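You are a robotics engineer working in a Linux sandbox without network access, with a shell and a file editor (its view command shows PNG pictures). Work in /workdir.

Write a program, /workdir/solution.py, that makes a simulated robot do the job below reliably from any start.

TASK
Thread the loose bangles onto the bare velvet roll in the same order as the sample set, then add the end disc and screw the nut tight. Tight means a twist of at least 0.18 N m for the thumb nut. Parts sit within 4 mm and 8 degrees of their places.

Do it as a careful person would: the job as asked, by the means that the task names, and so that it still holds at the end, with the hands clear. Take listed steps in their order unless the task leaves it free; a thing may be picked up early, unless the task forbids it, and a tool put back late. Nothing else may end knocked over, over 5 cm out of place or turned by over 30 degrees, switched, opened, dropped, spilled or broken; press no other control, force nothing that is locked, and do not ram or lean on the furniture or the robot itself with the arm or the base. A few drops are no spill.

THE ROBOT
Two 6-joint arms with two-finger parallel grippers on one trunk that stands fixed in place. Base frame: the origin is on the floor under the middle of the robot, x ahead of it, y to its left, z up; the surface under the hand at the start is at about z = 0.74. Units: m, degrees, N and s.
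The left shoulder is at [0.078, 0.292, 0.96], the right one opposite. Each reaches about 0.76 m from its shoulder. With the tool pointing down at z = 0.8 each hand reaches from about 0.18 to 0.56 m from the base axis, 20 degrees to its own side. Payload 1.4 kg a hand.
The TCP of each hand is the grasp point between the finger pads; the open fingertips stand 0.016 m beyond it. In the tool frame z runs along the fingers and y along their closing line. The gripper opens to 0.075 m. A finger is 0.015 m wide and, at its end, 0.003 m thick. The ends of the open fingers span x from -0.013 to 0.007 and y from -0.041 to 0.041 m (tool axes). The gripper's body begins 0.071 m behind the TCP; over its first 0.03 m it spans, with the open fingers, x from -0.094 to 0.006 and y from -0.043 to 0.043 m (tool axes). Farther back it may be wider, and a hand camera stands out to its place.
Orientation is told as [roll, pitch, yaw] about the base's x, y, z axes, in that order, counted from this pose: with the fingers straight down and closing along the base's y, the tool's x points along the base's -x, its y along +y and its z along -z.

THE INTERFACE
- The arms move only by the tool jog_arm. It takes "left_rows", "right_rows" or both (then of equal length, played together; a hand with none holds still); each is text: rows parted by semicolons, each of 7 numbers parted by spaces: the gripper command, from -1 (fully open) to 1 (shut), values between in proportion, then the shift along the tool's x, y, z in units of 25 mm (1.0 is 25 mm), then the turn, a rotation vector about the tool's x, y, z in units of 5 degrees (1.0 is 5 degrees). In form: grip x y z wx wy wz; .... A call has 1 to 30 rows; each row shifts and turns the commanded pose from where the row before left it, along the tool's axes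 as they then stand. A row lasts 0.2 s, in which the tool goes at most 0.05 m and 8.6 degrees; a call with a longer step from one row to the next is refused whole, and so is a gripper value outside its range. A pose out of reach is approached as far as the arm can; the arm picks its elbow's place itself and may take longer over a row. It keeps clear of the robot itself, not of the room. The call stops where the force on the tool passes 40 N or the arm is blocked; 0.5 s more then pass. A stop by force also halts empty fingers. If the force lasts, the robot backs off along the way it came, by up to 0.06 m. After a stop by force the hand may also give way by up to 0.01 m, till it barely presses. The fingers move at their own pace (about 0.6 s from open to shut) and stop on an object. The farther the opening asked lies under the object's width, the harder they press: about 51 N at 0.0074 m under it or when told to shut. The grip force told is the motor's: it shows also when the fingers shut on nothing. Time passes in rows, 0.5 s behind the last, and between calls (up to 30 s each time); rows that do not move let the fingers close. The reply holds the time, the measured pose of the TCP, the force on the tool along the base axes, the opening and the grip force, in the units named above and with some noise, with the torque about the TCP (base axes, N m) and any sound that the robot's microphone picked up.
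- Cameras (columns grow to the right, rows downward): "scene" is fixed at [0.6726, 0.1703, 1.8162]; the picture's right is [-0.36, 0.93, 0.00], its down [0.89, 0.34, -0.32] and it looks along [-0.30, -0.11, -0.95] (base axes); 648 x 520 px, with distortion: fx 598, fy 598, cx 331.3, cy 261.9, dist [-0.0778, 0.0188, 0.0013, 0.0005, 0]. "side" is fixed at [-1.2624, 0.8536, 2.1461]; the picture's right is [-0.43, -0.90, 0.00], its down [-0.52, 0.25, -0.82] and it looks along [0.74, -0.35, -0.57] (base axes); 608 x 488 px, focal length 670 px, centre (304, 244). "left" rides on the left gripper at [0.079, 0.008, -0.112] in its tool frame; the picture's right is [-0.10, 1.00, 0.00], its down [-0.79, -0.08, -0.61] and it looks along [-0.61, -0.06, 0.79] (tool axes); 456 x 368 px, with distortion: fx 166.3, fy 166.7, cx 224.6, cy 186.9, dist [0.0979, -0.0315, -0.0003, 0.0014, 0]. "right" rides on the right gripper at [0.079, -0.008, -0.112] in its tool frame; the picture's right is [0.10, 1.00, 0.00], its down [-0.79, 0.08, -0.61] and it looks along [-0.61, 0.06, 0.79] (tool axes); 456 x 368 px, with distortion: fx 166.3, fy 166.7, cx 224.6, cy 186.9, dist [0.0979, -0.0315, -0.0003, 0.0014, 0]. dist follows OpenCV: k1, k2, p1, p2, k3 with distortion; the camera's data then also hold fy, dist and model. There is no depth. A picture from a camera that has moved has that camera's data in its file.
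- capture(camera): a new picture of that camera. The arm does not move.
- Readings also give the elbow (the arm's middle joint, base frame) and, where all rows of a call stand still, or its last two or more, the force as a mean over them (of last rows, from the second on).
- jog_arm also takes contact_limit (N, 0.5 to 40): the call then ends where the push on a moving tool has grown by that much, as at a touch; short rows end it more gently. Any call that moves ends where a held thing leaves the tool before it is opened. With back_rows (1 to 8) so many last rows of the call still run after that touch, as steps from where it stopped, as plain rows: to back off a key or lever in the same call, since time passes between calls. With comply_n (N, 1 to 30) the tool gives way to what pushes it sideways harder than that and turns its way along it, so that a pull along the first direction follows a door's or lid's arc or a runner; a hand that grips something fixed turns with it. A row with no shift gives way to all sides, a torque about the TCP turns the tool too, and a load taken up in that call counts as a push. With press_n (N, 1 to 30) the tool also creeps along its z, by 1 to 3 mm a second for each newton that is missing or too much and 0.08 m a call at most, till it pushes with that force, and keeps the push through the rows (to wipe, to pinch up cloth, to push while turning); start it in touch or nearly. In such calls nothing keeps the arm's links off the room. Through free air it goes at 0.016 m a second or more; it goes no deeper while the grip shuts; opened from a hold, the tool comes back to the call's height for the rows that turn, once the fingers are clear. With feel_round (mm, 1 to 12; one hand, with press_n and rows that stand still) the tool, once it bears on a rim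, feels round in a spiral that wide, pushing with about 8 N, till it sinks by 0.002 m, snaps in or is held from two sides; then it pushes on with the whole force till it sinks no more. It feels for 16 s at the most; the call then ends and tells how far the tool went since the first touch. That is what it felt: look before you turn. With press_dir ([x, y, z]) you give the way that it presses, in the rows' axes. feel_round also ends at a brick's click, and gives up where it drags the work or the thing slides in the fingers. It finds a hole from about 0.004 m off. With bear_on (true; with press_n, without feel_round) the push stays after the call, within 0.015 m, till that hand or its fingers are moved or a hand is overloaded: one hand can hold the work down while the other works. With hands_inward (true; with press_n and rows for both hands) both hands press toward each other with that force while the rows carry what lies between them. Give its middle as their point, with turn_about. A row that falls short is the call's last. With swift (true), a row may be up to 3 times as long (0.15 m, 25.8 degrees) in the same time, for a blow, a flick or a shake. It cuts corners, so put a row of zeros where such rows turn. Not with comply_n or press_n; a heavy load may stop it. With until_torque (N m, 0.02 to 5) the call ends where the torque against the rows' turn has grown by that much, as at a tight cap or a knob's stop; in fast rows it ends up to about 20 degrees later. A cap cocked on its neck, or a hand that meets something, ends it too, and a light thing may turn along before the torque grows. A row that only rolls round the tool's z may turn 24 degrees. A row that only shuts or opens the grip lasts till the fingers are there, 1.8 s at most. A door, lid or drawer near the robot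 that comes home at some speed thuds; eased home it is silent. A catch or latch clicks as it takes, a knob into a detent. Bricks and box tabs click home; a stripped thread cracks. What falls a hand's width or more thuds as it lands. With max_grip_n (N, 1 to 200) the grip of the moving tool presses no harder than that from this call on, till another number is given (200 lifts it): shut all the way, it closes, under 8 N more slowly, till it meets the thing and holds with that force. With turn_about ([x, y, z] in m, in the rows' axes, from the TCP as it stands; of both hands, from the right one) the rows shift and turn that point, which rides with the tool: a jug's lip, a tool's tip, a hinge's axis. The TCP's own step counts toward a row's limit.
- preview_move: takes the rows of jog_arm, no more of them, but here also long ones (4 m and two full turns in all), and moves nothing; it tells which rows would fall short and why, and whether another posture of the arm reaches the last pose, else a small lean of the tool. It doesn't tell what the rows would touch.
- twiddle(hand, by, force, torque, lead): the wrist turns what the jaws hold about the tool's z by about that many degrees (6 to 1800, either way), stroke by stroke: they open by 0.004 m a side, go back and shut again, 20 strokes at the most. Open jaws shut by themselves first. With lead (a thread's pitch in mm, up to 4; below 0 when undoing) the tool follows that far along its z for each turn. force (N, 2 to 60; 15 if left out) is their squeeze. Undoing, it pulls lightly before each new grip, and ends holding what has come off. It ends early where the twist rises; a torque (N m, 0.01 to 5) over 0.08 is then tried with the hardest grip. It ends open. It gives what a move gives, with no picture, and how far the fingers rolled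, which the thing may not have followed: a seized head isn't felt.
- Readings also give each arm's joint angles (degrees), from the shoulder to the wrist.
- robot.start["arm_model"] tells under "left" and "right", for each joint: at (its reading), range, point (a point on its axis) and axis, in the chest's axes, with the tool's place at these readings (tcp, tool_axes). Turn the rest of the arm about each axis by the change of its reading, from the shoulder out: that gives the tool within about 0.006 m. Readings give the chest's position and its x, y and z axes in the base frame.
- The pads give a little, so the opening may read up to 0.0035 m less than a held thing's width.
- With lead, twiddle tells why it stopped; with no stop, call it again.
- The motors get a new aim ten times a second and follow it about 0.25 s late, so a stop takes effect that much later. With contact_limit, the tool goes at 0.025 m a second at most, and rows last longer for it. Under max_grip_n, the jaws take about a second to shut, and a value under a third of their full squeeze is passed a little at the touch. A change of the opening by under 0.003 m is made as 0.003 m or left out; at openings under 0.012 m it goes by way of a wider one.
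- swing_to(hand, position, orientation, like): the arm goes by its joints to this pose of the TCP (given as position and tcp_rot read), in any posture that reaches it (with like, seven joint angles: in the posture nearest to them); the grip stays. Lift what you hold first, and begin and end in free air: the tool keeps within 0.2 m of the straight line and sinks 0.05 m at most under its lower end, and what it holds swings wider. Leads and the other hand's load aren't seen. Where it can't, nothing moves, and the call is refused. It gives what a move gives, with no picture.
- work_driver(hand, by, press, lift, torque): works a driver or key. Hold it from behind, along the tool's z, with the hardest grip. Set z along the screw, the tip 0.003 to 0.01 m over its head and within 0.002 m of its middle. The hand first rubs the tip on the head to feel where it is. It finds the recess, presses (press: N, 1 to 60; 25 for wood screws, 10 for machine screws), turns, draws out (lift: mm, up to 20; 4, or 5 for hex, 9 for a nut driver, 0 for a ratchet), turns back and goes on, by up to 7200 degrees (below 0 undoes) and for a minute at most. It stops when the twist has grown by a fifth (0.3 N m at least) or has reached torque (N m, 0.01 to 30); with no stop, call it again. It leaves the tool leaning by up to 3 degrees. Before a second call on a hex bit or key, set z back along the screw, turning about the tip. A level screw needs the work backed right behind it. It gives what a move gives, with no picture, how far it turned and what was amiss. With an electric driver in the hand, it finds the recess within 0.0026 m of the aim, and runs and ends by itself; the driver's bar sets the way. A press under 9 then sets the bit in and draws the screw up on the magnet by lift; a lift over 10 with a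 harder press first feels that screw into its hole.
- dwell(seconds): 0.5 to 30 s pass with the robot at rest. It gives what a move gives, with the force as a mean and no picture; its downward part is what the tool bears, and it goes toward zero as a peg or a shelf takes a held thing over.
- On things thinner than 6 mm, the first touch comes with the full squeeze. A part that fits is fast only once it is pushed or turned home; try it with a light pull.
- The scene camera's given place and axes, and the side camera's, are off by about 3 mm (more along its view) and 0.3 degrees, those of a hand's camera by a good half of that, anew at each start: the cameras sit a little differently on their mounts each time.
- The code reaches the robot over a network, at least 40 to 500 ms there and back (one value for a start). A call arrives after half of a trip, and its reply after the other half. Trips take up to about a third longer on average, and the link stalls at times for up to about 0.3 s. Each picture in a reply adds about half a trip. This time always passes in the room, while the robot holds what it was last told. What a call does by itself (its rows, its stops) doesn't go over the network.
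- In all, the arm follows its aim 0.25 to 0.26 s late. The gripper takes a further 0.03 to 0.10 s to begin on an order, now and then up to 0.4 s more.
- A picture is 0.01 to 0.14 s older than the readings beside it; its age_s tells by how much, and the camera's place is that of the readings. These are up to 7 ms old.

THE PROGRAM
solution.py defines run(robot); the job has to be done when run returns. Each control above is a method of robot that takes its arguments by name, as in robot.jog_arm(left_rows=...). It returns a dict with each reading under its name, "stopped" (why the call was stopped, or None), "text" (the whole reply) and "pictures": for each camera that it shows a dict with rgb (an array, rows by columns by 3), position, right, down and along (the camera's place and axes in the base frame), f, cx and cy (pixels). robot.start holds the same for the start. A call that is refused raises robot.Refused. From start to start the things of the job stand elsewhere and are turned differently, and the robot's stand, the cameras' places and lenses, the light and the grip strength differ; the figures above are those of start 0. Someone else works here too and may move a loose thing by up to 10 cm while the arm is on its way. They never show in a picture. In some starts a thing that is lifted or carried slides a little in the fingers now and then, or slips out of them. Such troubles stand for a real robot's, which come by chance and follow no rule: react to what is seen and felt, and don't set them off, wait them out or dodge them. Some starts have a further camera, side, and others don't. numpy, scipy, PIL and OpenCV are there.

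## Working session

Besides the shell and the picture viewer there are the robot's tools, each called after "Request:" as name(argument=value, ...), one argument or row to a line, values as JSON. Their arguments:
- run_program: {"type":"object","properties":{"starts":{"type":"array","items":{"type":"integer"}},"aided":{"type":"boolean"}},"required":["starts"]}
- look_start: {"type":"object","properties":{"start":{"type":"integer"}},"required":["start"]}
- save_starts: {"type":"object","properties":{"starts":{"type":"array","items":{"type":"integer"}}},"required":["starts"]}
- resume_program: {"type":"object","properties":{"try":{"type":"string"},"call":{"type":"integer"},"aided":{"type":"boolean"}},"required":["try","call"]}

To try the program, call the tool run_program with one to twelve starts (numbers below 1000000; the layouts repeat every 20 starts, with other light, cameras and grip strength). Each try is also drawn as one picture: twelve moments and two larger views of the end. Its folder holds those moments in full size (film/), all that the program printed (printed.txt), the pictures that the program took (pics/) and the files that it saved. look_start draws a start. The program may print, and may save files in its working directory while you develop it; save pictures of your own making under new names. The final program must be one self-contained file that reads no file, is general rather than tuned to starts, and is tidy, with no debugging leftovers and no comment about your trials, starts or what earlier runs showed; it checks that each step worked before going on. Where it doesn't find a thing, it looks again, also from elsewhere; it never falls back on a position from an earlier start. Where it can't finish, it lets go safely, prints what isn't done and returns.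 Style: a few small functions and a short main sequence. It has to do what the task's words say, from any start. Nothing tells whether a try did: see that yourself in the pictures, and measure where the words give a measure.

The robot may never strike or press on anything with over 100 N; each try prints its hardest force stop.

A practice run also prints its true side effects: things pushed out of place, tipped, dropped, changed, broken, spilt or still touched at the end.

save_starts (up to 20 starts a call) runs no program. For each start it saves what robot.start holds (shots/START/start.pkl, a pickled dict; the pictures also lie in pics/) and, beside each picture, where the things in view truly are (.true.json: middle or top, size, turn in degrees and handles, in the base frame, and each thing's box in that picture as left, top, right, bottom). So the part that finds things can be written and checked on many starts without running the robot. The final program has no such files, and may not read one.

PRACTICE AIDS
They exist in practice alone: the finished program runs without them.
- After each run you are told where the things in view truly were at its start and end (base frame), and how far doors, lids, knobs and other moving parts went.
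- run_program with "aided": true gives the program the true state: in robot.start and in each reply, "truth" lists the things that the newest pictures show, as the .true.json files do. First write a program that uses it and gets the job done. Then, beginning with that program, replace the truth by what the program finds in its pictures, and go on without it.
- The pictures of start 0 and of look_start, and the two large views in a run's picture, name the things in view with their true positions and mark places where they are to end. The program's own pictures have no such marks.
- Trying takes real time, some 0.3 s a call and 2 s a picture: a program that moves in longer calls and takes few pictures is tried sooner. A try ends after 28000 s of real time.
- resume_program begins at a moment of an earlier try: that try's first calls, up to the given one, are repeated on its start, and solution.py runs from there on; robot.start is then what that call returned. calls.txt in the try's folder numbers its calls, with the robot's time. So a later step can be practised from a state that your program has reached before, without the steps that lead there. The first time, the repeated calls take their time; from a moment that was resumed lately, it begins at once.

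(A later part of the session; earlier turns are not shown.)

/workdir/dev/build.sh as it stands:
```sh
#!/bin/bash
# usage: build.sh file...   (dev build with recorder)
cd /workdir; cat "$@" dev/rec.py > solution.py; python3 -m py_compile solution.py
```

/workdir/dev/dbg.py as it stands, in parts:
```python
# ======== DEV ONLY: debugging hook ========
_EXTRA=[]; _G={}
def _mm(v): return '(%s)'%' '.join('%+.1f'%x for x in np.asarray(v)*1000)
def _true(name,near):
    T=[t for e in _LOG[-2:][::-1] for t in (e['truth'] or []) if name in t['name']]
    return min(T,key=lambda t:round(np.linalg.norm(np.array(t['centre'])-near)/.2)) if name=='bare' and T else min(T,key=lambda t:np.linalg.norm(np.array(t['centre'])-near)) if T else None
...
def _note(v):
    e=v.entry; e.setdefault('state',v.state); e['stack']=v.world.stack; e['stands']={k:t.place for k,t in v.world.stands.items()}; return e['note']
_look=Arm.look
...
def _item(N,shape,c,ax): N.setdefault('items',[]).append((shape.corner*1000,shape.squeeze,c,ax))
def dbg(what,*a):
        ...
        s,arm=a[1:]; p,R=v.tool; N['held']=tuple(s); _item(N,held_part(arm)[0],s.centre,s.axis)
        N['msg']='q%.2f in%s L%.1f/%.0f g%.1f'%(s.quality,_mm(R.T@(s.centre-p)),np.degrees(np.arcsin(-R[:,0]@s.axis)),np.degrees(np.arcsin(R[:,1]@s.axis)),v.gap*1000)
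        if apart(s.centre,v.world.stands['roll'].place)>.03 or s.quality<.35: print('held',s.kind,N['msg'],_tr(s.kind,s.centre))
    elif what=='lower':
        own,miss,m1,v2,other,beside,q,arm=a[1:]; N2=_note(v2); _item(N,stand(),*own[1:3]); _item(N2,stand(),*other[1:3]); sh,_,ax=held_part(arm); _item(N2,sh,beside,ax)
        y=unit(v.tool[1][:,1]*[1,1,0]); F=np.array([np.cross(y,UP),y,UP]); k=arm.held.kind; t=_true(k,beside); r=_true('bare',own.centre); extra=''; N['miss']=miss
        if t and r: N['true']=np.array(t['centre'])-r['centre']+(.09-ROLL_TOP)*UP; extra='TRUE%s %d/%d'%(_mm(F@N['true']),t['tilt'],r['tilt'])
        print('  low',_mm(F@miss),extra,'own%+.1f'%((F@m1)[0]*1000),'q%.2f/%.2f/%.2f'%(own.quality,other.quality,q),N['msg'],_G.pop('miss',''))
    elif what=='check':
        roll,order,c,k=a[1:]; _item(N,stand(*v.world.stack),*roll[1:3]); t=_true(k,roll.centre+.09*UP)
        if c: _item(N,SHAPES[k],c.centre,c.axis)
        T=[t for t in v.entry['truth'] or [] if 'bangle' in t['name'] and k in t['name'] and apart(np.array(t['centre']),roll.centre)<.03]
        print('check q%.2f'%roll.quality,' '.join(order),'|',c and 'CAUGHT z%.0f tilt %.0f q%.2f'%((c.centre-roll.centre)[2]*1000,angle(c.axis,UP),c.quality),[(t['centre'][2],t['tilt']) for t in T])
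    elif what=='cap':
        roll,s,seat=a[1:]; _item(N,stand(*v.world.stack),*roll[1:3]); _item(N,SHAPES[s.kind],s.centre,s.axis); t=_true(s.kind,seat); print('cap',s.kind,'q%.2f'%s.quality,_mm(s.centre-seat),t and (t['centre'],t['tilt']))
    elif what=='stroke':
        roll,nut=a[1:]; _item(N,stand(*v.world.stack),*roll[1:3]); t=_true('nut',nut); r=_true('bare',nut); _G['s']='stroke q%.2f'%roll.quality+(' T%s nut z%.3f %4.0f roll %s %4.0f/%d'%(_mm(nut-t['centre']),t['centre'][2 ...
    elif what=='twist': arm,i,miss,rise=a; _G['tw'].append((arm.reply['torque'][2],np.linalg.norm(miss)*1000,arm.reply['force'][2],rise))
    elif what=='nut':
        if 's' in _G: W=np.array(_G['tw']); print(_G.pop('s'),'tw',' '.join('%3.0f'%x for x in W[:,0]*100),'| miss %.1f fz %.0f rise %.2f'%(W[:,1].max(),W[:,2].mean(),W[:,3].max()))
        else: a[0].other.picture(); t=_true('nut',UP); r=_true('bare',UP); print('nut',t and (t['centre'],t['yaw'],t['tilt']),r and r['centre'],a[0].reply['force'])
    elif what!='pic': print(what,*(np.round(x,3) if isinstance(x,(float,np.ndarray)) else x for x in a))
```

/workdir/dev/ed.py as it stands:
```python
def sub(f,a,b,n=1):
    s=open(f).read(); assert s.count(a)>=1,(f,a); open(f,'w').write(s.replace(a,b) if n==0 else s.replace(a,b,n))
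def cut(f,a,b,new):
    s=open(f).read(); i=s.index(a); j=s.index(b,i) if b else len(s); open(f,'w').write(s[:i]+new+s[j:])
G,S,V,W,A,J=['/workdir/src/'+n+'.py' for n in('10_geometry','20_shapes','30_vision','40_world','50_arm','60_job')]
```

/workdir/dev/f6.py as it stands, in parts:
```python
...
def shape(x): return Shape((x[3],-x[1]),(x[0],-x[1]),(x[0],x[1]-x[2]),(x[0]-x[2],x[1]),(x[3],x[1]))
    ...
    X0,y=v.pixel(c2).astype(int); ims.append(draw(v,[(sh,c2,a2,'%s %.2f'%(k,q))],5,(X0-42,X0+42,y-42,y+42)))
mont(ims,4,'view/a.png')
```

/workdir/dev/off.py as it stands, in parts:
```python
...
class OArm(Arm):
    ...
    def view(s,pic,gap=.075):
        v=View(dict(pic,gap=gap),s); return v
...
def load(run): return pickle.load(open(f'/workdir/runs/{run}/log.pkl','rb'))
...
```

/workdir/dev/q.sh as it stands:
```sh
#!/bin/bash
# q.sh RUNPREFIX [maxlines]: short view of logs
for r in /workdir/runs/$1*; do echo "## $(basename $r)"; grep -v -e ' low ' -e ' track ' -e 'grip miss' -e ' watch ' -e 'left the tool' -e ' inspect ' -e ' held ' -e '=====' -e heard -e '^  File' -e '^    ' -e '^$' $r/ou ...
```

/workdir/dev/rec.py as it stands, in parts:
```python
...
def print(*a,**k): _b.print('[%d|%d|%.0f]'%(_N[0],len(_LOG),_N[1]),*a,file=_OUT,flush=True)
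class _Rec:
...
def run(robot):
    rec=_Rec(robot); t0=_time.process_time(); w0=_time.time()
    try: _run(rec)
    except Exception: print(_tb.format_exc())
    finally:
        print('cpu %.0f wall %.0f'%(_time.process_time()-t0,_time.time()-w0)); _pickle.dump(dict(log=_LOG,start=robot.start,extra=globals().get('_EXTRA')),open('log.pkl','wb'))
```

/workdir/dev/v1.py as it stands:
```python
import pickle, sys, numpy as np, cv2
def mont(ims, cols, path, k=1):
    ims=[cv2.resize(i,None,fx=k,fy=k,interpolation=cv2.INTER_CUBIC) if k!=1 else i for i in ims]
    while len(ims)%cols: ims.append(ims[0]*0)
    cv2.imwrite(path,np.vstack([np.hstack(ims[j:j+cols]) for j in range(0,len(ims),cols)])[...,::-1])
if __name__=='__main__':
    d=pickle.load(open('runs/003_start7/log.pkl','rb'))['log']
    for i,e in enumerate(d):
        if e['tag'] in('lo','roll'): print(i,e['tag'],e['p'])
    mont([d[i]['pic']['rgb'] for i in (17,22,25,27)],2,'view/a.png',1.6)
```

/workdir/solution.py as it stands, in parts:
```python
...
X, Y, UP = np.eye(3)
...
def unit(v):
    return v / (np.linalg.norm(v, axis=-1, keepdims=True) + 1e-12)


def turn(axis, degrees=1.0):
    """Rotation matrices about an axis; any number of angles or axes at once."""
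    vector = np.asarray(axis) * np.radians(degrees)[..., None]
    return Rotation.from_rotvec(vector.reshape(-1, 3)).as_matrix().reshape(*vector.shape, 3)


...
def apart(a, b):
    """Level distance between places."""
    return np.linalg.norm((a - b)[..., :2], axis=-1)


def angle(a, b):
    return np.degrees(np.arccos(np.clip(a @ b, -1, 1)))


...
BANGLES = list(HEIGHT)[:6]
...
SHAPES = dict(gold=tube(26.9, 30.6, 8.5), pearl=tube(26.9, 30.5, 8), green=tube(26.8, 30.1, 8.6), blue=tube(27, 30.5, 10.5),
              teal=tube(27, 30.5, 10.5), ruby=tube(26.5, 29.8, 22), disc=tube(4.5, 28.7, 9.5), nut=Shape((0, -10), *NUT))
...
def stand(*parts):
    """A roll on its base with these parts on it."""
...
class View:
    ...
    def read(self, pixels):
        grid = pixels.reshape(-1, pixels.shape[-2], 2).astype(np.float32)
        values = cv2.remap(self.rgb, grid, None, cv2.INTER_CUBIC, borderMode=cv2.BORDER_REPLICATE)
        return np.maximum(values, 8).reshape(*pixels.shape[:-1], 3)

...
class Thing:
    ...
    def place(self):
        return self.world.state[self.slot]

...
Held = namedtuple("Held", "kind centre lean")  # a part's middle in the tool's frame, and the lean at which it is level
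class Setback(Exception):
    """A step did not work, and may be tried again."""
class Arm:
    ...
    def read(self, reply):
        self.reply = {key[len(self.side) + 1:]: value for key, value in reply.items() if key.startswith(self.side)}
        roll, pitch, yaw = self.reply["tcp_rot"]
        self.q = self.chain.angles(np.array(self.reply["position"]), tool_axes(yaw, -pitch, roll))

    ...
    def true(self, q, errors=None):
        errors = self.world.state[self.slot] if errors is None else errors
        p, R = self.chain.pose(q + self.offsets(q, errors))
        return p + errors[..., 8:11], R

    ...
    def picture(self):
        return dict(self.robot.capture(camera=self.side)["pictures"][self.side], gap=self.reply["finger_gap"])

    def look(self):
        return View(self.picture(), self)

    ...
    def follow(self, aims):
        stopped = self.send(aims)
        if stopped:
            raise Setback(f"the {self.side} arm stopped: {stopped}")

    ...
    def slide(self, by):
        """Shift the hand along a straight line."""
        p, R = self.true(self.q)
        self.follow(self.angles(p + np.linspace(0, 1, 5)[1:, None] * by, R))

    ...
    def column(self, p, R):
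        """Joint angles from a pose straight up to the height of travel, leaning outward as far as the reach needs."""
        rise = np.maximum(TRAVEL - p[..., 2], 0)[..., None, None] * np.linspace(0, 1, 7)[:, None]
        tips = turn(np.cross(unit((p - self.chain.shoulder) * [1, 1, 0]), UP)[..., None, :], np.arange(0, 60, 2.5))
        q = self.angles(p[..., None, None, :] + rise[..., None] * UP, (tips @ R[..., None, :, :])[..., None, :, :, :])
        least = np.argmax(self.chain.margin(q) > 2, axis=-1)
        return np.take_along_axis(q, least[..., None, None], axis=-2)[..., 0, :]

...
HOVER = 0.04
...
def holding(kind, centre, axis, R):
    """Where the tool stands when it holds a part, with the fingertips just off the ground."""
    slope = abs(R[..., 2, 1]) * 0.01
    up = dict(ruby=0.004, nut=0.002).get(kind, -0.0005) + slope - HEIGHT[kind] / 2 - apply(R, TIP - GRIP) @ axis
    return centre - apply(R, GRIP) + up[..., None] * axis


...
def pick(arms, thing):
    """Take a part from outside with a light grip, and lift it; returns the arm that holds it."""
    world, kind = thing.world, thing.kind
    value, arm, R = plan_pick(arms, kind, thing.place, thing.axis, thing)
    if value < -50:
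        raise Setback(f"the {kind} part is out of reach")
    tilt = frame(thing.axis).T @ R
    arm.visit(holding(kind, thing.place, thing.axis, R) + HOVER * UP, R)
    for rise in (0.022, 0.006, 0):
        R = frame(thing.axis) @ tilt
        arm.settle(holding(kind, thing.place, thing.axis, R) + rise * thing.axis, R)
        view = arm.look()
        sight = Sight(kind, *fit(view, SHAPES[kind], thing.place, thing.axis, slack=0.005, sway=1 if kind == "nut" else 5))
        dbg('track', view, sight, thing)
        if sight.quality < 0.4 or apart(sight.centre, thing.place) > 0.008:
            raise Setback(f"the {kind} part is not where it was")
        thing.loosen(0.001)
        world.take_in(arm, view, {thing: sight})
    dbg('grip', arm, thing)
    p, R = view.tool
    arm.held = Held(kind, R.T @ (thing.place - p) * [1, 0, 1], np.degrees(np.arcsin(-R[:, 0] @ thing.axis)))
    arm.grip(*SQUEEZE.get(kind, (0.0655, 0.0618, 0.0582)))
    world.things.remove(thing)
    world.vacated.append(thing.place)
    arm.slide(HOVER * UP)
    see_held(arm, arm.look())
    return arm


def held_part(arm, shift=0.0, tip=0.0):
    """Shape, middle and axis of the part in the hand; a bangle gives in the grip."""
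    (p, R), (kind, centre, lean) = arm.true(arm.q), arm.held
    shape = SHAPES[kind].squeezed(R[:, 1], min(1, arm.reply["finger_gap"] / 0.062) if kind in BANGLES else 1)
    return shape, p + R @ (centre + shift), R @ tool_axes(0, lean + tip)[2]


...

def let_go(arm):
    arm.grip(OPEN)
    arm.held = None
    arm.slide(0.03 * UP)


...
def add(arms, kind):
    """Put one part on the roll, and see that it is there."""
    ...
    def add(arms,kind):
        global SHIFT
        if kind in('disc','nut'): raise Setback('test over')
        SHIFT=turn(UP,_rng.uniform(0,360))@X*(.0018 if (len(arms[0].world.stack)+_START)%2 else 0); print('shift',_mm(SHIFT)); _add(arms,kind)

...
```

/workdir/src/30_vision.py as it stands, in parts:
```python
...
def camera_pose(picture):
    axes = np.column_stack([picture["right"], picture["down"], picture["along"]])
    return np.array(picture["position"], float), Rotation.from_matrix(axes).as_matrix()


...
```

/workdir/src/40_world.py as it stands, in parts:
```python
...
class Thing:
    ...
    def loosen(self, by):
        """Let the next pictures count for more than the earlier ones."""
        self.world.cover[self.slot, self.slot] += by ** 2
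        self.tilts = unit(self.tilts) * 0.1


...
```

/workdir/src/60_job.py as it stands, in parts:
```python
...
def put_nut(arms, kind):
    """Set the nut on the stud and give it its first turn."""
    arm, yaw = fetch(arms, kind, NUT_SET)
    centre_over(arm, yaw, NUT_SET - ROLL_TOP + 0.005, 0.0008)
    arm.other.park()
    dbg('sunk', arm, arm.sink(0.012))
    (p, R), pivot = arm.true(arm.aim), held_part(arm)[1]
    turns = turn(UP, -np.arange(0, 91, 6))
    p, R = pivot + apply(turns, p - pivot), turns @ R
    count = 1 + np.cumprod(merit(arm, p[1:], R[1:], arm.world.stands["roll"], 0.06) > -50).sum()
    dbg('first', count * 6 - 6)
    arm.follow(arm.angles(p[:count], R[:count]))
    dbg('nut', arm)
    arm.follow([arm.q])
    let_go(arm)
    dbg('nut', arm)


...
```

```bash
cd /workdir && grep -h ' held disc' runs/025_start3*/out.txt | head -5; python3 - <<'E'
exec(open('/workdir/dev/ed.py').read())
sub(J,"""    arm.follow([arm.q])
    let_go(arm)""","""    let_go(arm)""")
sub(J,"""    arm.held = None
    arm.slide(HOVER * UP)
""","""    arm.held = None
    arm.follow(arm.column(*arm.true(arm.q)))
""")
sub(J,"""    p, R = view.tool
    arm.held = Held(kind, R.T @ (thing.place - p) * [1, 0, 1]""","""    p, R = view.tool
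    if np.linalg.norm(p - holding(kind, thing.place, thing.axis, R)) > 0.007:
        raise Setback(f"the hand does not get to the {kind} part")
    arm.held = Held(kind, R.T @ (thing.place - p) * [1, 0, 1]""")
D='/workdir/dev/dbg.py'
sub(D,"v.world.","v.arm.world.",0)
cut(D,"    elif what=='check':","    elif what=='stroke':",'''    elif what=='stand':
        s,t=a[1:]; N['stand']=tuple(s); r=_true('bare' if s.kind=='roll' else 'sample',s.centre)
        if s.quality<.5 or apart(s.centre,t.place)>.008: print('stand',v.entry['side'],s.kind,'q%.2f'%s.quality,_mm(s.centre-t.place),r and r['centre'])
    elif what=='map': print('map',' '.join(sorted('%s(%.2f,%.2f)'%(t.kind,*t.place[:2]) for t in a[0].things)))
    elif what=='sunk':
        arm,d=a; k=arm.held.kind; s=''
        if _AIDED:
            v=arm.other.look(); t=_true(k,held_part(arm)[1]); r=_true('bare',UP); y=unit(arm.true(arm.q)[1][:,1]*[1,1,0]); F=np.array([np.cross(y,UP),y,UP])
            if t and r: s='TRUE%s %d/%d'%(_mm(F@(np.array(t['centre'])-r['centre']+.09*UP)),t['tilt'],r['tilt'])
        print('sunk',k,'%.1f'%(d*1000),s,'g%.1f'%(arm.reply['finger_gap']*1000))
    elif what=='check':
        roll,vote,c,k=a[1:]; _item(N,stand(*v.arm.world.stack),*roll[1:3]); _item(N,SHAPES[k],c.centre,c.axis); N['check']=(tuple(roll),vote,tuple(c))
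        T=[t for t in v.entry['truth'] or [] if 'bangle' in t['name'] and k in t['name'] and apart(np.array(t['centre']),roll.centre)<.03]
        print('check',k,'q%.2f vote %+.2f'%(roll.quality,vote),'caught z%.0f tilt %.0f q%.2f'%((c.centre-roll.centre)[2]*1000,angle(c.axis,UP),c.quality),[(round(t['centre'][2]*1000-751),t['tilt']) for t in T])
    elif what=='cap':
        roll,s=a[1:]; _item(N,stand(*v.arm.world.stack),*roll[1:3]); _item(N,SHAPES[s.kind],s.centre,s.axis); t=_true(s.kind,s.centre); print('cap',s.kind,'q%.2f/%.2f'%(roll.quality,s.quality),_mm(s.centre-roll.centre),'tilt %.0f'%angle(s.axis,roll.axis),t and (t['centre'],t['tilt']))
''')
sub(D,"        else: a[0].other.picture(); t=","        elif _AIDED: a[0].picture(); t=")
sub(D,"_EXTRA=[]; _G={}","_EXTRA=[]; _G={}; _AIDED=False")
sub('/workdir/dev/rec.py',"    rec=_Rec(robot);","    global _AIDED; _AIDED=robot.start.get('truth') is not None\n    rec=_Rec(robot);")
E
cat > dev/modes.py <<'E'

# ======== DEV ONLY: test modes by start number ========
import os as _os
_START=int(_os.getcwd().split('start')[-1]) if 'start' in _os.getcwd() else 0
SHIFT=np.zeros(3); SINK=.140
_LIMIT=(470,1200)
if _START//100==3: read_sample=lambda arms:()
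if _START//100==5:
    _centre=centre_over; _rng=np.random.default_rng(_START); _done=set()
    def centre_over(arm,yaw,height,within):
        global SHIFT,SINK
        n=len(arm.world.stack); s=np.zeros(3)
        if arm.held.kind in BANGLES:
            SINK=[.146,.136][(n+_START)%2]
            if n not in _done: s=np.array([(0,0,0),(2,0,0),(-2,0,0),(0,1.4,0),(0,-1.4,0),(0,0,0)][_rng.integers(6)])/1000
            _done.add(n); print('cond',arm.held.kind,n,SINK,_mm(s))
        SHIFT=turn(UP,yaw)@s
        return _centre(arm,yaw,height,within)
E
bash dev/build.sh src/*.py dev/dbg.py dev/modes.py && python3 -m pyflakes solution.py 2>&1 | head
```

```text
[63|21|207] held disc q0.81 in(+5.0 -0.5 +14.7) L17.7/0 g57.1 T(+6.7 -3.0 -3.2) tilt 1
[62|21|201] held disc q0.75 in(+2.5 -0.7 +13.8) L17.5/1 g57.2 T(-1.1 +3.3 -1.1) tilt 2
[65|22|212] held disc q0.75 in(+2.5 -0.7 +13.8) L17.7/1 g57.2 T(-1.4 +1.3 -1.6) tilt 2
[86|27|261] held disc q0.77 in(+4.0 +0.1 +11.8) L29.3/-1 g56.3 T(-1.4 +1.8 -0.9) tilt 1
[63|21|198] held disc q0.79 in(+2.6 +1.2 +13.8) L21.3/0 g56.2 T(-1.7 +1.8 -3.2) tilt 1
python3.13: No module named pyflakes
```

Request:
run_program(
  starts=[506,313,308,511],
  aided=true,
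)

```text
start 506: the program ran to its end; ended at 470 s after 163 calls; force stops 0; side effects: set board is still touched; picture: runs/028_start506/film.png
truly, at the start (base frame, m): bare bangle roll middle [0.381, -0.059, 0.841], turned -135.0 degrees; gold chain bangle middle [0.263, -0.206, 0.756], turned -91.0 degrees; teal silk bangle middle [0.365, 0.368, 0.746], turned -130.0 degrees; pearl bangle middle [0.386, -0.386, 0.751], turned -121.0 degrees; blue silk bangle middle [0.219, 0.052, 0.757], turned 163.0 degrees; green silk bangle middle [0.343, -0.219, 0.756], turned -89.0 degrees; broad ruby bangle middle [0.498, 0.152, 0.76], turned 44.0 degrees; green silk bangle middle [0.323, 0.261, 0.756], turned -135.0 degrees; blue silk bangle middle [0.205, -0.079, 0.757], turned -81.0 degrees; pearl bangle middle [0.326, 0.127, 0.756], turned 159.0 degrees; teal silk bangle middle [0.244, -0.315, 0.757], turned -89.0 degrees; gold chain bangle middle [0.236, 0.19, 0.756], turned -89.0 degrees; end disc middle [0.438, 0.278, 0.756], turned 12.0 degrees; thumb nut middle [0.24, -0.015, 0.761], turned -89.0 degrees; bangle set board middle [0.34, -0.014, 0.745], turned -89.0 degrees; sample bangle set middle [0.442, -0.227, 0.847], turned -89.0 degrees
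truly, at the end (base frame, m): bare bangle roll middle [0.382, -0.059, 0.841], turned -135.0 degrees; gold chain bangle middle [0.381, -0.059, 0.778], turned -76.0 degrees; teal silk bangle middle [0.365, 0.368, 0.746], turned -130.0 degrees; pearl bangle middle [0.386, -0.386, 0.751], turned -121.0 degrees; blue silk bangle middle [0.219, 0.052, 0.757], turned 163.0 degrees; green silk bangle middle [0.343, -0.219, 0.756], turned -89.0 degrees; broad ruby bangle middle [0.499, 0.151, 0.76], turned 44.0 degrees; green silk bangle middle [0.324, 0.261, 0.756], turned -135.0 degrees; blue silk bangle middle [0.205, -0.079, 0.757], turned -81.0 degrees; pearl bangle middle [0.327, 0.127, 0.756], turned 159.0 degrees; teal silk bangle middle [0.244, -0.315, 0.757], turned -89.0 degrees; gold chain bangle middle [0.237, 0.19, 0.756], turned -89.0 degrees; end disc middle [0.439, 0.277, 0.756], turned 12.0 degrees; thumb nut middle [0.24, -0.015, 0.761], turned -89.0 degrees; bangle set board middle [0.34, -0.014, 0.745], turned -89.0 degrees; sample bangle set middle [0.442, -0.228, 0.847], turned -89.0 degrees

start 313: the program ran to its end; ended at 471 s after 182 calls; force stops 0; side effects: set knob is still touched; picture: runs/028_start313/film.png
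truly, at the start (base frame, m): bare bangle roll middle [0.423, -0.085, 0.841], turned -91.0 degrees; gold chain bangle middle [0.278, -0.275, 0.756], turned 102.0 degrees; teal silk bangle middle [0.29, 0.225, 0.757], turned 83.0 degrees; pearl bangle middle [0.405, -0.424, 0.756], turned 126.0 degrees; blue silk bangle middle [0.296, 0.028, 0.757], turned -91.0 degrees; green silk bangle middle [0.389, -0.289, 0.756], turned -91.0 degrees; broad ruby bangle middle [0.476, 0.048, 0.763], turned 84.0 degrees; green silk bangle middle [0.38, 0.325, 0.745], turned -28.0 degrees; blue silk bangle middle [0.248, -0.137, 0.757], turned -82.0 degrees; pearl bangle middle [0.397, 0.121, 0.756], turned -91.0 degrees; teal silk bangle middle [0.249, -0.42, 0.754], turned 166.0 degrees; gold chain bangle middle [0.311, 0.125, 0.756], turned -118.0 degrees; end disc middle [0.499, 0.214, 0.756], turned -91.0 degrees; thumb nut middle [0.324, -0.036, 0.761], turned -82.0 degrees; bangle set board middle [0.393, -0.084, 0.745], turned -91.0 degrees; sample bangle set middle [0.488, -0.301, 0.847], turned -91.0 degrees
truly, at the end (base frame, m): bare bangle roll middle [0.424, -0.085, 0.841], turned -91.0 degrees; gold chain bangle middle [0.279, -0.275, 0.756], turned 102.0 degrees; teal silk bangle middle [0.29, 0.225, 0.757], turned 83.0 degrees; pearl bangle middle [0.405, -0.424, 0.756], turned 126.0 degrees; blue silk bangle middle [0.296, 0.028, 0.757], turned -91.0 degrees; green silk bangle middle [0.389, -0.289, 0.756], turned -91.0 degrees; broad ruby bangle middle [0.476, 0.048, 0.763], turned 84.0 degrees; green silk bangle middle [0.38, 0.325, 0.745], turned -28.0 degrees; blue silk bangle middle [0.248, -0.137, 0.757], turned -82.0 degrees; pearl bangle middle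 [0.397, 0.121, 0.756], turned -91.0 degrees; teal silk bangle middle [0.248, -0.42, 0.754], turned 166.0 degrees; gold chain bangle middle [0.311, 0.125, 0.756], turned -118.0 degrees; end disc middle [0.424, -0.085, 0.918], turned -151.0 degrees; thumb nut middle [0.423, -0.086, 0.934], turned -5.0 degrees; bangle set board middle [0.393, -0.084, 0.745], turned -91.0 degrees; sample bangle set middle [0.488, -0.301, 0.847], turned -91.0 degrees

start 308: the program ran to its end; ended at 20 s after 7 calls; force stops 0; side effects: none; picture: runs/028_start308/film.png
truly, at the start (base frame, m): bare bangle roll middle [0.386, 0.129, 0.841], turned 5.0 degrees; gold chain bangle middle [0.332, -0.051, 0.756], turned -174.0 degrees; teal silk bangle middle [0.43, 0.475, 0.746], turned 151.0 degrees; pearl bangle middle [0.433, -0.256, 0.756], turned -99.0 degrees; blue silk bangle middle [0.251, 0.191, 0.757], turned -40.0 degrees; green silk bangle middle [0.307, -0.175, 0.756], turned -12.0 degrees; broad ruby bangle middle [0.504, 0.229, 0.76], turned -112.0 degrees; green silk bangle middle [0.237, 0.469, 0.745], turned 93.0 degrees; blue silk bangle middle [0.224, 0.005, 0.757], turned 76.0 degrees; pearl bangle middle [0.399, 0.244, 0.756], turned -173.0 degrees; teal silk bangle middle [0.218, -0.223, 0.757], turned -168.0 degrees; gold chain bangle middle [0.281, 0.317, 0.756], turned -85.0 degrees; end disc middle [0.412, 0.347, 0.756], turned 49.0 degrees; thumb nut middle [0.241, 0.117, 0.761], turned 10.0 degrees; sample bangle set middle [0.444, -0.14, 0.847], turned -90.0 degrees; bangle set board middle [0.345, 0.075, 0.745], turned -90.0 degrees
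truly, at the end (base frame, m): bare bangle roll middle [0.386, 0.129, 0.841], turned 5.0 degrees; gold chain bangle middle [0.332, -0.051, 0.756], turned -174.0 degrees; teal silk bangle middle [0.43, 0.475, 0.746], turned 151.0 degrees; pearl bangle middle [0.433, -0.256, 0.756], turned -99.0 degrees; blue silk bangle middle [0.251, 0.191, 0.757], turned -40.0 degrees; green silk bangle middle [0.307, -0.175, 0.756], turned -12.0 degrees; broad ruby bangle middle [0.504, 0.229, 0.76], turned -112.0 degrees; green silk bangle middle [0.237, 0.469, 0.745], turned 93.0 degrees; blue silk bangle middle [0.224, 0.005, 0.757], turned 76.0 degrees; pearl bangle middle [0.399, 0.244, 0.756], turned -173.0 degrees; teal silk bangle middle [0.218, -0.223, 0.757], turned -168.0 degrees; gold chain bangle middle [0.281, 0.317, 0.756], turned -85.0 degrees; end disc middle [0.412, 0.347, 0.756], turned 49.0 degrees; thumb nut middle [0.241, 0.117, 0.761], turned 10.0 degrees

start 511: the program ran to its end; ended at 475 s after 175 calls; force stops 0; side effects: set bangle2 is still touched; picture: runs/028_start511/film.png
truly, at the start (base frame, m): bare bangle roll middle [0.384, -0.068, 0.841], turned -141.0 degrees; gold chain bangle middle [0.258, -0.294, 0.756], turned -69.0 degrees; teal silk bangle middle [0.316, 0.368, 0.746], turned -98.0 degrees; pearl bangle middle [0.369, -0.361, 0.756], turned -67.0 degrees; blue silk bangle middle [0.218, 0.053, 0.757], turned -3.0 degrees; green silk bangle middle [0.345, -0.23, 0.756], turned -90.0 degrees; broad ruby bangle middle [0.531, 0.251, 0.752], turned 146.0 degrees; green silk bangle middle [0.224, 0.281, 0.756], turned 24.0 degrees; blue silk bangle middle [0.374, 0.089, 0.757], turned -162.0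 degrees; pearl bangle middle [0.345, 0.18, 0.756], turned -90.0 degrees; teal silk bangle middle [0.239, -0.123, 0.757], turned -16.0 degrees; gold chain bangle middle [0.212, 0.166, 0.756], turned -145.0 degrees; end disc middle [0.326, 0.274, 0.756], turned -172.0 degrees; thumb nut middle [0.245, -0.025, 0.761], turned -90.0 degrees; bangle set board middle [0.345, -0.025, 0.745], turned -90.0 degrees; sample bangle set middle [0.444, -0.24, 0.847], turned -90.0 degrees
truly, at the end (base frame, m): bare bangle roll middle [0.384, -0.068, 0.841], turned -141.0 degrees; gold chain bangle middle [0.384, -0.068, 0.778], turned -90.0 degrees; teal silk bangle middle [0.384, -0.068, 0.789], turned 161.0 degrees; pearl bangle middle [0.382, -0.07, 0.958], turned -18.0 degrees; blue silk bangle middle [0.218, 0.053, 0.757], turned -3.0 degrees; green silk bangle middle [0.345, -0.23, 0.756], turned -90.0 degrees; broad ruby bangle middle [0.531, 0.251, 0.752], turned 146.0 degrees; green silk bangle middle [0.224, 0.281, 0.756], turned 24.0 degrees; blue silk bangle middle [0.374, 0.089, 0.757], turned -162.0 degrees; pearl bangle middle [0.345, 0.18, 0.756], turned -90.0 degrees; teal silk bangle middle [0.239, -0.123, 0.757], turned -16.0 degrees; gold chain bangle middle [0.212, 0.166, 0.756], turned -145.0 degrees; end disc middle [0.326, 0.274, 0.756], turned -172.0 degrees; thumb nut middle [0.245, -0.025, 0.761], turned -90.0 degrees; sample bangle set middle [0.444, -0.24, 0.847], turned -90.0 degrees; bangle set board middle [0.345, -0.025, 0.745], turned -90.0 degrees
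```

```bash
cd /workdir; cat runs/028_start308/out.txt | cut -c1-250; grep -v -e 'left the tool' runs/028_start313/out.txt | cut -c1-190; 
```

```text
[3|0|13] STOPPED stopped in row 26 (right hand): the arm was blocked (forearm on something outside); the commanded po [0.2275, -0.4947, 1.012] [0.1, 1.2, -22.8] [1.1, 0.4, 0.1] ['run', 'run', 'start_up', 'park', 'follow', 'send']
[3|0|13] TEXT the right forearm leant on something, up to 23 N
[3|0|13] TEXT stops so far: 1
[3|0|13] Not finished: the right arm stopped: stopped in row 26 (right hand): the arm was blocked (forearm on something outside); the commanded pose is now the measured one. On the roll: nothing; the nut is not tight.
[4|0|14] TEXT stops so far: 1
[5|0|15] TEXT stops so far: 1
[6|0|18] TEXT stops so far: 1
[7|0|20] TEXT the right forearm leant on something, up to 30 N
[7|0|20] TEXT stops so far: 1
[7|0|20] cpu 0 wall 17
[47|16|148] map blue(0.25,-0.14) blue(0.30,0.03) disc(0.50,0.22) gold(0.28,-0.27) gold(0.31,0.13) green(0.38,0.33) green(0.39,-0.29) nut(0.32,-0.03) nut(0.37,0.30) pearl(0.40,0.12) pearl(0.4
[47|16|148] ===== disc
[52|17|198] inspect left disc [0.499 0.216 0.751] tilt 0 disc q0.84 d (+0.7 -0.2 -0.7) tilt 0 T(-0.1 +1.6 -4.6) tilt 0 
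[55|18|204] track left disc [0.499 0.216 0.751] tilt 0 disc q0.81 d (+0.0 -1.6 -0.7) tilt 0 T(-0.1 +1.6 -4.6) tilt 0 m1(+4.3 -2.0 +0.4)
[57|19|207] track left disc [0.499 0.214 0.751] tilt 0 disc q0.81 d (-0.2 -0.4 +0.6) tilt 0 T(-0.2 +0.5 -5.0) tilt 0 m1(+0.9 -0.8 +0.1)
[59|20|210] track left disc [0.499 0.214 0.751] tilt 0 disc q0.79 d (-0.1 +0.0 -0.1) tilt 0 T(-0.2 +0.1 -4.7) tilt 0 m1(-0.2 +1.3 -1.0)
[59|20|210] grip miss (+0.1 +1.3 -0.9)
[63|21|215] held disc q0.74 in(+1.2 -0.3 +12.6) L32.3/-0 g57.0 T(-0.0 +0.1 -4.1) tilt 1
[63|21|215] watch 8.6 -46.367 40.566 0.16
[69|23|235]   low (-1.3 -2.4 +74.2) TRUE(-0.7 -2.1 +74.0) 0/0 own-1.3 q0.77/0.73/0.00 q0.71 in(+1.9 -0.1 +11.3) L32.7/0 g57.0 
[73|25|242]   low (+1.0 +0.6 +39.1) TRUE(+0.7 +0.7 +40.0) 1/0 own+1.3 q0.79/0.75/0.49 q0.70 in(+1.8 -0.2 +11.4) L32.5/0 g57.0 m2(-0.1 -0.4 +1.5)
[81|27|257]   low (+0.6 -0.5 +27.8) TRUE(+0.7 -0.7 +28.0) 1/0 own+1.2 q0.74/0.76/0.60 q0.69 in(+1.4 -0.0 +12.1) L32.2/0 g57.0 m6(+0.2 -0.3 -0.2)
[85|29|262]   low (-0.6 +0.1 +27.3) TRUE(-0.7 +0.7 +28.0) 0/0 own-0.4 q0.75/0.76/0.61 q0.66 in(+1.7 -0.3 +11.7) L32.3/1 g57.0 m2(-0.4 -0.1 -0.1)
[87|30|265] sunk disc 22.2 TRUE(+0.7 +0.7 +167.0) 0/0 g57.0
[90|31|270] cap disc q0.64/0.64 (+1.2 -0.3 +164.0) tilt 0 ([0.424, -0.085, 0.918], 0)
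[90|31|270] ===== nut
[95|32|292] inspect right nut [ 0.324 -0.032  0.755] tilt 0 nut q0.75 d (-0.3 +0.3 +1.6) tilt 0 T(-0.1 +3.9 -6.3) tilt 0 
[98|33|299] track right nut [ 0.324 -0.032  0.755] tilt 0 nut q0.78 d (+0.9 -1.1 +0.9) tilt 0 T(-0.1 +3.9 -6.3) tilt 0 m1(+2.3 +0.8 +0.1)
[100|34|301] track right nut [ 0.324 -0.032  0.755] tilt 0 nut q0.77 d (+1.0 -1.4 +2.1) tilt 0 T(+0.2 +3.8 -6.4) tilt 0 m1(+0.6 +1.0 -0.8)
[104|35|309] track right nut [ 0.325 -0.032  0.755] tilt 0 nut q0.73 d (+0.6 -1.6 +1.2) tilt 0 T(+0.6 +3.7 -5.8) tilt 0 m3(+1.5 +0.9 +1.7)
[104|35|309] grip miss (+0.2 +2.0 +1.4)
[108|36|314] held nut q0.75 in(+0.8 -0.2 +9.1) L16.5/-0 g27.0 T(+0.3 +4.1 -4.1) tilt 1
[108|36|314] watch 8.591 30.571 -56.372 0.16
[114|38|333]   low (-3.6 +4.3 +77.9) TRUE(-6.0 +3.7 +81.0) 0/0 own-3.6 q0.71/0.80/0.00 q0.66 in(+0.9 -0.1 +9.2) L16.6/-0 g27.0 
[118|40|339]   low (-2.5 -0.8 +40.6) TRUE(-3.3 -1.5 +41.0) 0/0 own-1.1 q0.70/0.78/0.46 q0.69 in(+1.5 -0.1 +8.4) L16.6/-0 g27.4 m2(-0.8 -1.3 -2.7)
[122|42|345]   low (-1.0 +0.2 +33.6) TRUE(+0.0 +0.0 +34.0) 1/0 own+1.4 q0.74/0.81/0.40 q0.70 in(+1.7 -0.1 +7.8) L16.6/-0 g27.0 m2(+0.4 +0.2 +0.5)
[125|44|348]   low (-1.0 -0.4 +32.9) TRUE(+0.9 -0.5 +32.0) 1/0 own+3.1 q0.73/0.82/0.39 q0.69 in(+1.5 -0.0 +8.2) L16.6/-0 g27.0 m1(+0.3 -0.2 -1.6)
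[133|46|364]   low (-1.1 -0.6 +32.7) TRUE(+0.9 -0.5 +32.0) 2/0 own+3.6 q0.73/0.82/0.38 q0.69 in(+1.7 -0.1 +7.9) L16.7/-0 g27.0 m6(-0.1 -0.8 -0.8)
[136|48|367]   low (-1.0 +0.5 +33.4) TRUE(+2.2 -0.2 +31.0) 2/0 own+4.5 q0.72/0.83/0.46 q0.67 in(+1.9 -0.1 +7.6) L16.6/-0 g27.0 m1(+0.1 +0.4 -0.7)
[140|49|378] sunk nut 2.0 TRUE(+3.6 +0.2 +190.0) 2/0 g27.0
[140|49|378] first 72
[142|50|384] nut ([0.427, -0.083, 0.941], -160.0, 2) [0.424, -0.085, 0.841] [-3.7, -2.6, 3.4]
[145|51|388] nut ([0.426, -0.089, 0.941], 128.0, 2) [0.424, -0.085, 0.841] [-2.5, -2.5, -1.9]
[150|52|410] cap nut q0.76/0.44 (-0.3 +0.4 +187.8) tilt 0 ([0.428, -0.094, 0.938], 26)
[152|53|412] cap nut q0.78/0.47 (+0.9 +1.2 +188.0) tilt 0 ([0.428, -0.094, 0.938], 26)
[152|53|412] strokes 13.949 right 10 4.0
[171|54|452] stroke q0.61 T(-2.6 +9.5 -6.6) nut z0.938  125 roll [0.424, -0.085]  -91/0 tw   4   7   1   5   3   6   4   6   8   6 | miss 6.6 fz 8 rise 0.00
[182|55|470] Traceback (most recent call last):
  File "solution.py", line 1511, in run
    try: _run(rec)
         ~~~~^^^^^
  File "solution.py", line 1396, in run
    tighten(arms)
    ~~~~~~~^^^^^^
  File "solution.py", line 1366, in tighten
    if turn_nut(arm, places, axes, lags, free):
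       ~~~~~~~~^^^^^^^^^^^^^^^^^^^^^^^^^^^^^^^
  File "solution.py", line 1329, in turn_nut
    arm.follow([arm.angles(p + lags[i] + lift - press, R)])
    ~~~~~~~~~~^^^^^^^^^^^^^^^^^^^^^^^^^^^^^^^^^^^^^^^^^^^^^
  File "solution.py", line 675, in follow
    stopped = self.send(aims)
  File "solution.py", line 662, in send
    reply = self.robot.jog_arm(**{self.side + "_rows": text}, **options)
  File "solution.py", line 1504, in call
    if _N[1]>_LIMIT[0] or _time.time()-_W0>_LIMIT[1]: raise RuntimeError('dev limit')
                                                      ^^^^^^^^^^^^^^^^^^^^^^^^^^^^^^^
RuntimeError: dev limit

[182|55|470] cpu 59 wall 640
```

```bash
cd /workdir && grep -v -e 'left the tool' -e 'heard' runs/028_start506/out.txt | cut -c1-190; dev/q.sh 028_start511
```

```text
[47|16|143] map blue(0.20,-0.08) blue(0.21,0.05) disc(0.43,0.28) gold(0.23,0.19) gold(0.26,-0.21) green(0.32,0.26) green(0.33,-0.22) nut(0.23,-0.02) pearl(0.32,0.13) pearl(0.38,-0.39) ruby(0
[50|17|185] read sample q0.66 gold teal pearl blue green ruby green blue pearl teal gold
[53|18|194] read sample q0.71 gold teal pearl blue green ruby green blue pearl teal gold
[53|18|194] ===== gold
[58|19|217] inspect left gold [ 0.256 -0.207  0.756] tilt 0 gold q0.65 d (+2.0 +0.6 +0.5) tilt 1 T(-7.1 -1.0 +0.1) tilt 0 
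[61|20|223] track left gold [ 0.256 -0.207  0.756] tilt 0 gold q0.68 d (-0.7 -0.7 -0.7) tilt 1 T(-7.1 -1.0 +0.1) tilt 0 m1(+2.7 -0.7 +2.1)
[63|21|226] track left gold [ 0.255 -0.207  0.756] tilt 0 gold q0.61 d (-0.3 -0.3 +0.2) tilt 1 T(-7.5 -1.4 -0.2) tilt 0 m1(+0.5 +0.1 -2.2)
[66|22|231] track left gold [ 0.255 -0.208  0.756] tilt 0 gold q0.54 d (-0.2 +0.0 -0.1) tilt 1 T(-7.8 -1.6 -0.1) tilt 0 m2(+0.3 +2.0 -0.2)
[66|22|231] grip miss (+2.0 +0.5 -0.2)
[72|23|242] held gold q0.64 in(+2.2 -0.4 +13.2) L18.4/1 g57.8 T(-6.8 -1.7 +0.1) tilt 0
[72|23|242] cond gold 0 0.146 (+0.0 +1.4 +0.0)
[72|23|242] watch 8.536 -48.705 47.24 0.16
[77|25|259]   low (-1.7 -2.9 +36.0) TRUE(-1.9 -3.7 +37.0) 2/0 own-0.2 q0.69/0.78/0.57 q0.61 in(+1.8 -0.4 +13.1) L19.3/1 g57.8 
[81|27|265]   low (-0.5 +3.1 +9.9) TRUE(-0.2 +2.8 +11.0) 1/0 own+0.9 q0.75/0.80/0.59 q0.70 in(+2.3 -0.5 +12.3) L19.7/1 g57.8 m2(-0.4 -0.2 -0.0)
[84|29|268]   low (+0.5 +2.0 -1.3) TRUE(-0.1 +1.4 +1.0) 1/0 own+2.2 q0.70/0.79/0.55 q0.66 in(+1.8 -0.4 +13.1) L19.5/0 g57.8 m1(+0.3 +0.1 -2.0)
[86|30|270] sunk gold 6.4 TRUE(+0.7 +0.8 +155.0) 2/0 g57.6
[89|31|275] check gold q0.78 vote +0.50 caught z148 tilt 43 q0.30 [(27, 0)]
[89|31|275] ===== teal
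[94|32|297] inspect left teal [0.356 0.368 0.747] tilt 0 teal q0.72 d (+0.4 +0.5 +1.0) tilt 3 T(-9.0 -0.3 +0.7) tilt 0 
[97|33|304] track left teal [0.356 0.368 0.747] tilt 0 teal q0.71 d (-0.4 -1.3 +0.8) tilt 2 T(-9.0 -0.3 +0.7) tilt 0 m1(+1.6 -1.9 -3.2)
[99|34|306] track left teal [0.356 0.367 0.747] tilt 0 teal q0.73 d (+0.3 -0.0 -0.8) tilt 2 T(-9.0 -1.3 +1.0) tilt 0 m1(+2.8 +1.0 +1.0)
[106|35|320] track left teal [0.356 0.367 0.747] tilt 0 teal q0.73 d (-0.2 -0.8 -1.8) tilt 2 T(-9.0 -1.3 +0.6) tilt 0 m6(+6.9 +2.0 +6.6)
[106|35|320] grip miss (+6.5 +4.2 +7.4)
[106|35|320] the hand does not get to the teal part; trying again
[111|36|333] check teal q0.69 vote -0.24 caught z148 tilt 45 q0.24 []
[113|37|335] check teal q0.71 vote -0.13 caught z147 tilt 47 q0.22 []
[115|38|337] check teal q0.72 vote -0.02 caught z147 tilt 44 q0.21 []
[120|39|356] check teal q0.66 vote -0.50 caught z147 tilt 35 q0.20 []
[125|40|376] inspect left teal [0.356 0.367 0.747] tilt 0 teal q0.72 d (+0.1 +0.1 +0.7) tilt 2 T(-9.3 -0.9 +0.9) tilt 0 
[128|41|382] track left teal [0.356 0.367 0.747] tilt 0 teal q0.72 d (-0.0 -0.4 -0.6) tilt 2 T(-9.3 -0.9 +0.9) tilt 0 m1(-13.8 -5.0 -14.6)
[130|42|385] track left teal [0.356 0.367 0.746] tilt 0 teal q0.71 d (+0.3 -0.4 -0.4) tilt 2 T(-9.2 -1.2 +0.5) tilt 0 m1(+2.3 +0.5 +1.3)
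[137|43|399] track left teal [0.356 0.366 0.746] tilt 0 teal q0.71 d (+0.0 +0.0 -1.6) tilt 2 T(-9.1 -1.6 +0.3) tilt 0 m6(+2.6 +0.8 +6.1)
[137|43|399] grip miss (+2.5 +1.4 +6.9)
[137|43|399] the hand does not get to the teal part; trying again
[142|44|412] check teal q0.68 vote -0.19 caught z146 tilt 41 q0.22 []
[144|45|414] check teal q0.71 vote -0.11 caught z152 tilt 36 q0.20 []
[146|46|416] check teal q0.72 vote -0.02 caught z147 tilt 40 q0.25 []
[151|47|435] check teal q0.66 vote -0.50 caught z146 tilt 35 q0.19 []
[156|48|456] inspect left teal [0.356 0.367 0.746] tilt 0 teal q0.71 d (+0.5 +0.1 +0.5) tilt 2 T(-9.1 -0.8 +0.1) tilt 0 
[159|49|463] track left teal [0.356 0.367 0.746] tilt 0 teal q0.72 d (-0.3 -0.6 -0.2) tilt 2 T(-9.1 -0.8 +0.1) tilt 0 m1(-8.9 -3.6 -14.1)
[161|50|465] track left teal [0.356 0.367 0.746] tilt 0 teal q0.72 d (+0.2 -0.5 -0.3) tilt 2 T(-9.2 -1.2 -0.1) tilt 0 m1(+2.3 +1.6 +1.6)
[163|50|470] Traceback (most recent call last):
  File "solution.py", line 1511, in run
    try: _run(rec)
         ~~~~^^^^^
  File "solution.py", line 1395, in run
    add(arms, kind)
    ~~~^^^^^^^^^^^^
  File "solution.py", line 1307, in add
    watcher = put(arms, kind)
  File "solution.py", line 1225, in put_bangle
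    arm, yaw = fetch(arms, kind, ROLL_TOP + height)
               ~~~~~^^^^^^^^^^^^^^^^^^^^^^^^^^^^^^^
  File "solution.py", line 1214, in fetch
    arm = pick(arms, caught or find_part(arms, kind))
  File "solution.py", line 1045, in pick
    arm.settle(holding(kind, thing.place, thing.axis, R) + rise * thing.axis, R, 0.002 if rise == 0 else 1)
    ~~~~~~~~~~^^^^^^^^^^^^^^^^^^^^^^^^^^^^^^^^^^^^^^^^^^^^^^^^^^^^^^^^^^^^^^^^^^^^^^^^^^^^^^^^^^^^^^^^^^^^^
  File "solution.py", line 683, in settle
    self.follow(self.angles(p + facing @ self.lag, R) + np.array([1, 1, 0.6, 0.3, 0.1, 0, 0])[:, None] * RUN_UP)
    ~~~~~~~~~~~^^^^^^^^^^^^^^^^^^^^^^^^^^^^^^^^^^^^^^^^^^^^^^^^^^^^^^^^^^^^^^^^^^^^^^^^^^^^^^^^^^^^^^^^^^^^^^^^^
  File "solution.py", line 675, in follow
    stopped = self.send(aims)
  File "solution.py", line 662, in send
    reply = self.robot.jog_arm(**{self.side + "_rows": text}, **options)
  File "solution.py", line 1504, in call
    if _N[1]>_LIMIT[0] or _time.time()-_W0>_LIMIT[1]: raise RuntimeError('dev limit')
                                                      ^^^^^^^^^^^^^^^^^^^^^^^^^^^^^^^
RuntimeError: dev limit

[163|50|470] cpu 68 wall 691
## 028_start511
[47|16|144] map blue(0.21,0.05) blue(0.37,0.09) gold(0.20,0.16) gold(0.25,-0.30) green(0.22,0.28) green(0.34,-0.23) nut(0.24,-0.03) pearl(0.34,0.18) pearl(0.36,-0.36) ruby(0.32,0.27) ruby(0.
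[50|17|186] read sample q0.66 gold teal pearl blue green ruby green blue pearl teal gold
[53|18|194] read sample q0.71 gold teal pearl blue green ruby green blue pearl teal gold
[74|23|237] cond gold 0 0.136 (+0.0 -1.4 +0.0)
[92|30|278] sunk gold 13.8 TRUE(+1.4 +0.2 +152.0) 16/0 g58.5
[95|31|283] check gold q0.77 vote +0.50 caught z149 tilt 37 q0.35 [(27, 0)]
[112|36|320] set down teal left [0.29  0.046 0.757] 16.597
[137|41|387] cond teal 1 0.146 (+0.0 +0.0 +0.0)
[151|48|416] sunk teal 8.4 TRUE(+0.0 +0.0 +156.0) 1/0 g58.4
[154|49|420] check teal q0.72 vote +0.50 caught z149 tilt 40 q0.33 [(38, 0)]
[172|54|458] cond pearl 2 0.136 (+0.0 -1.4 +0.0)
[175|54|475] Traceback (most recent call last):
RuntimeError: dev limit
[175|54|475] cpu 69 wall 650
```

View /workdir/runs/028_start308/film.png

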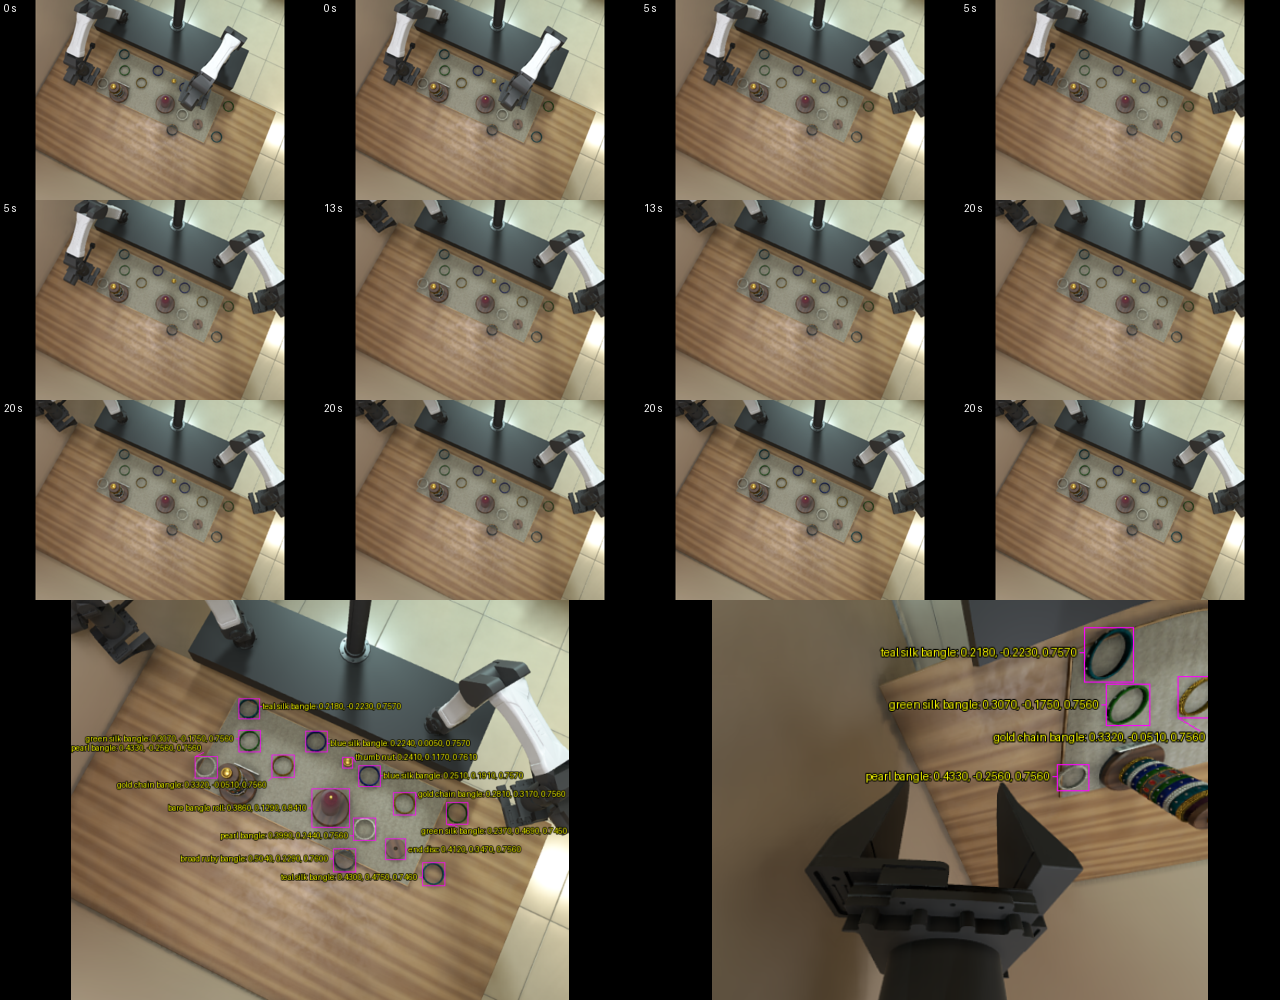

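```bash
cd /workdir && ls shots/8/pics shots/28/pics; cat > dev/g1.py <<'E'
from off import *
# orthophotos (table plane) from the scene and side cameras at the start
ims=[]
for n in range(20):
    best=None; acc=None
    G=np.stack(np.meshgrid(np.arange(-.1,1.1,.006),np.arange(-1.0,1.0,.006),[.74],indexing='ij'),-1)[:,:,0]
    out=np.zeros(G.shape,np.uint8)
    for m in (n,n+20):
      st=pickle.load(open(f'/workdir/shots/{m}/start.pkl','rb'))
      for cam in ('side','scene'):
        p=st['pictures'].get(cam)
        if p is None: continue
        eye,ax=camera_pose(p); L=(G-eye)@ax; xy=L[...,:2]/L[...,2:]; r2=(xy**2).sum(-1,keepdims=True); d=p.get('dist',[0]*5)
        px=(xy*(1+d[0]*r2+d[1]*r2**2)*p['f']+[p['cx'],p['cy']]).astype(np.float32)
        im=cv2.remap(p['rgb'],px,None,cv2.INTER_LINEAR); ok=(px>0).all(-1)&(px<p['rgb'].shape[1::-1]).all(-1)&(L[...,2]>0)
        if cam=='scene' and m==n: out[ok]=im[ok]; have=ok
        else:
            ok&=out.sum(-1)==0; out[ok]=im[ok]
    for y in(-.6,-.5,.5,.6): cv2.line(out,(int((y+1)/.006),0),(int((y+1)/.006),15),(255,0,0),1)
    cv2.putText(out,str(n),(150,190),0,.7,(255,255,0),2); ims.append(out)
mont(ims,5,'view/a.png')
E
rm -f view/*.png; python3 dev/g1.py
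```

```text
shots/28/pics:
000_left.json
000_left.png
000_left.true.json
000_right.json
000_right.png
000_right.true.json
000_scene.json
000_scene.png
000_scene.true.json
000_side.json
000_side.png
000_side.true.json

shots/8/pics:
000_left.json
000_left.png
000_left.true.json
000_right.json
000_right.png
000_right.true.json
000_scene.json
000_scene.png
000_scene.true.json
000_side.json
000_side.png
000_side.true.json
```

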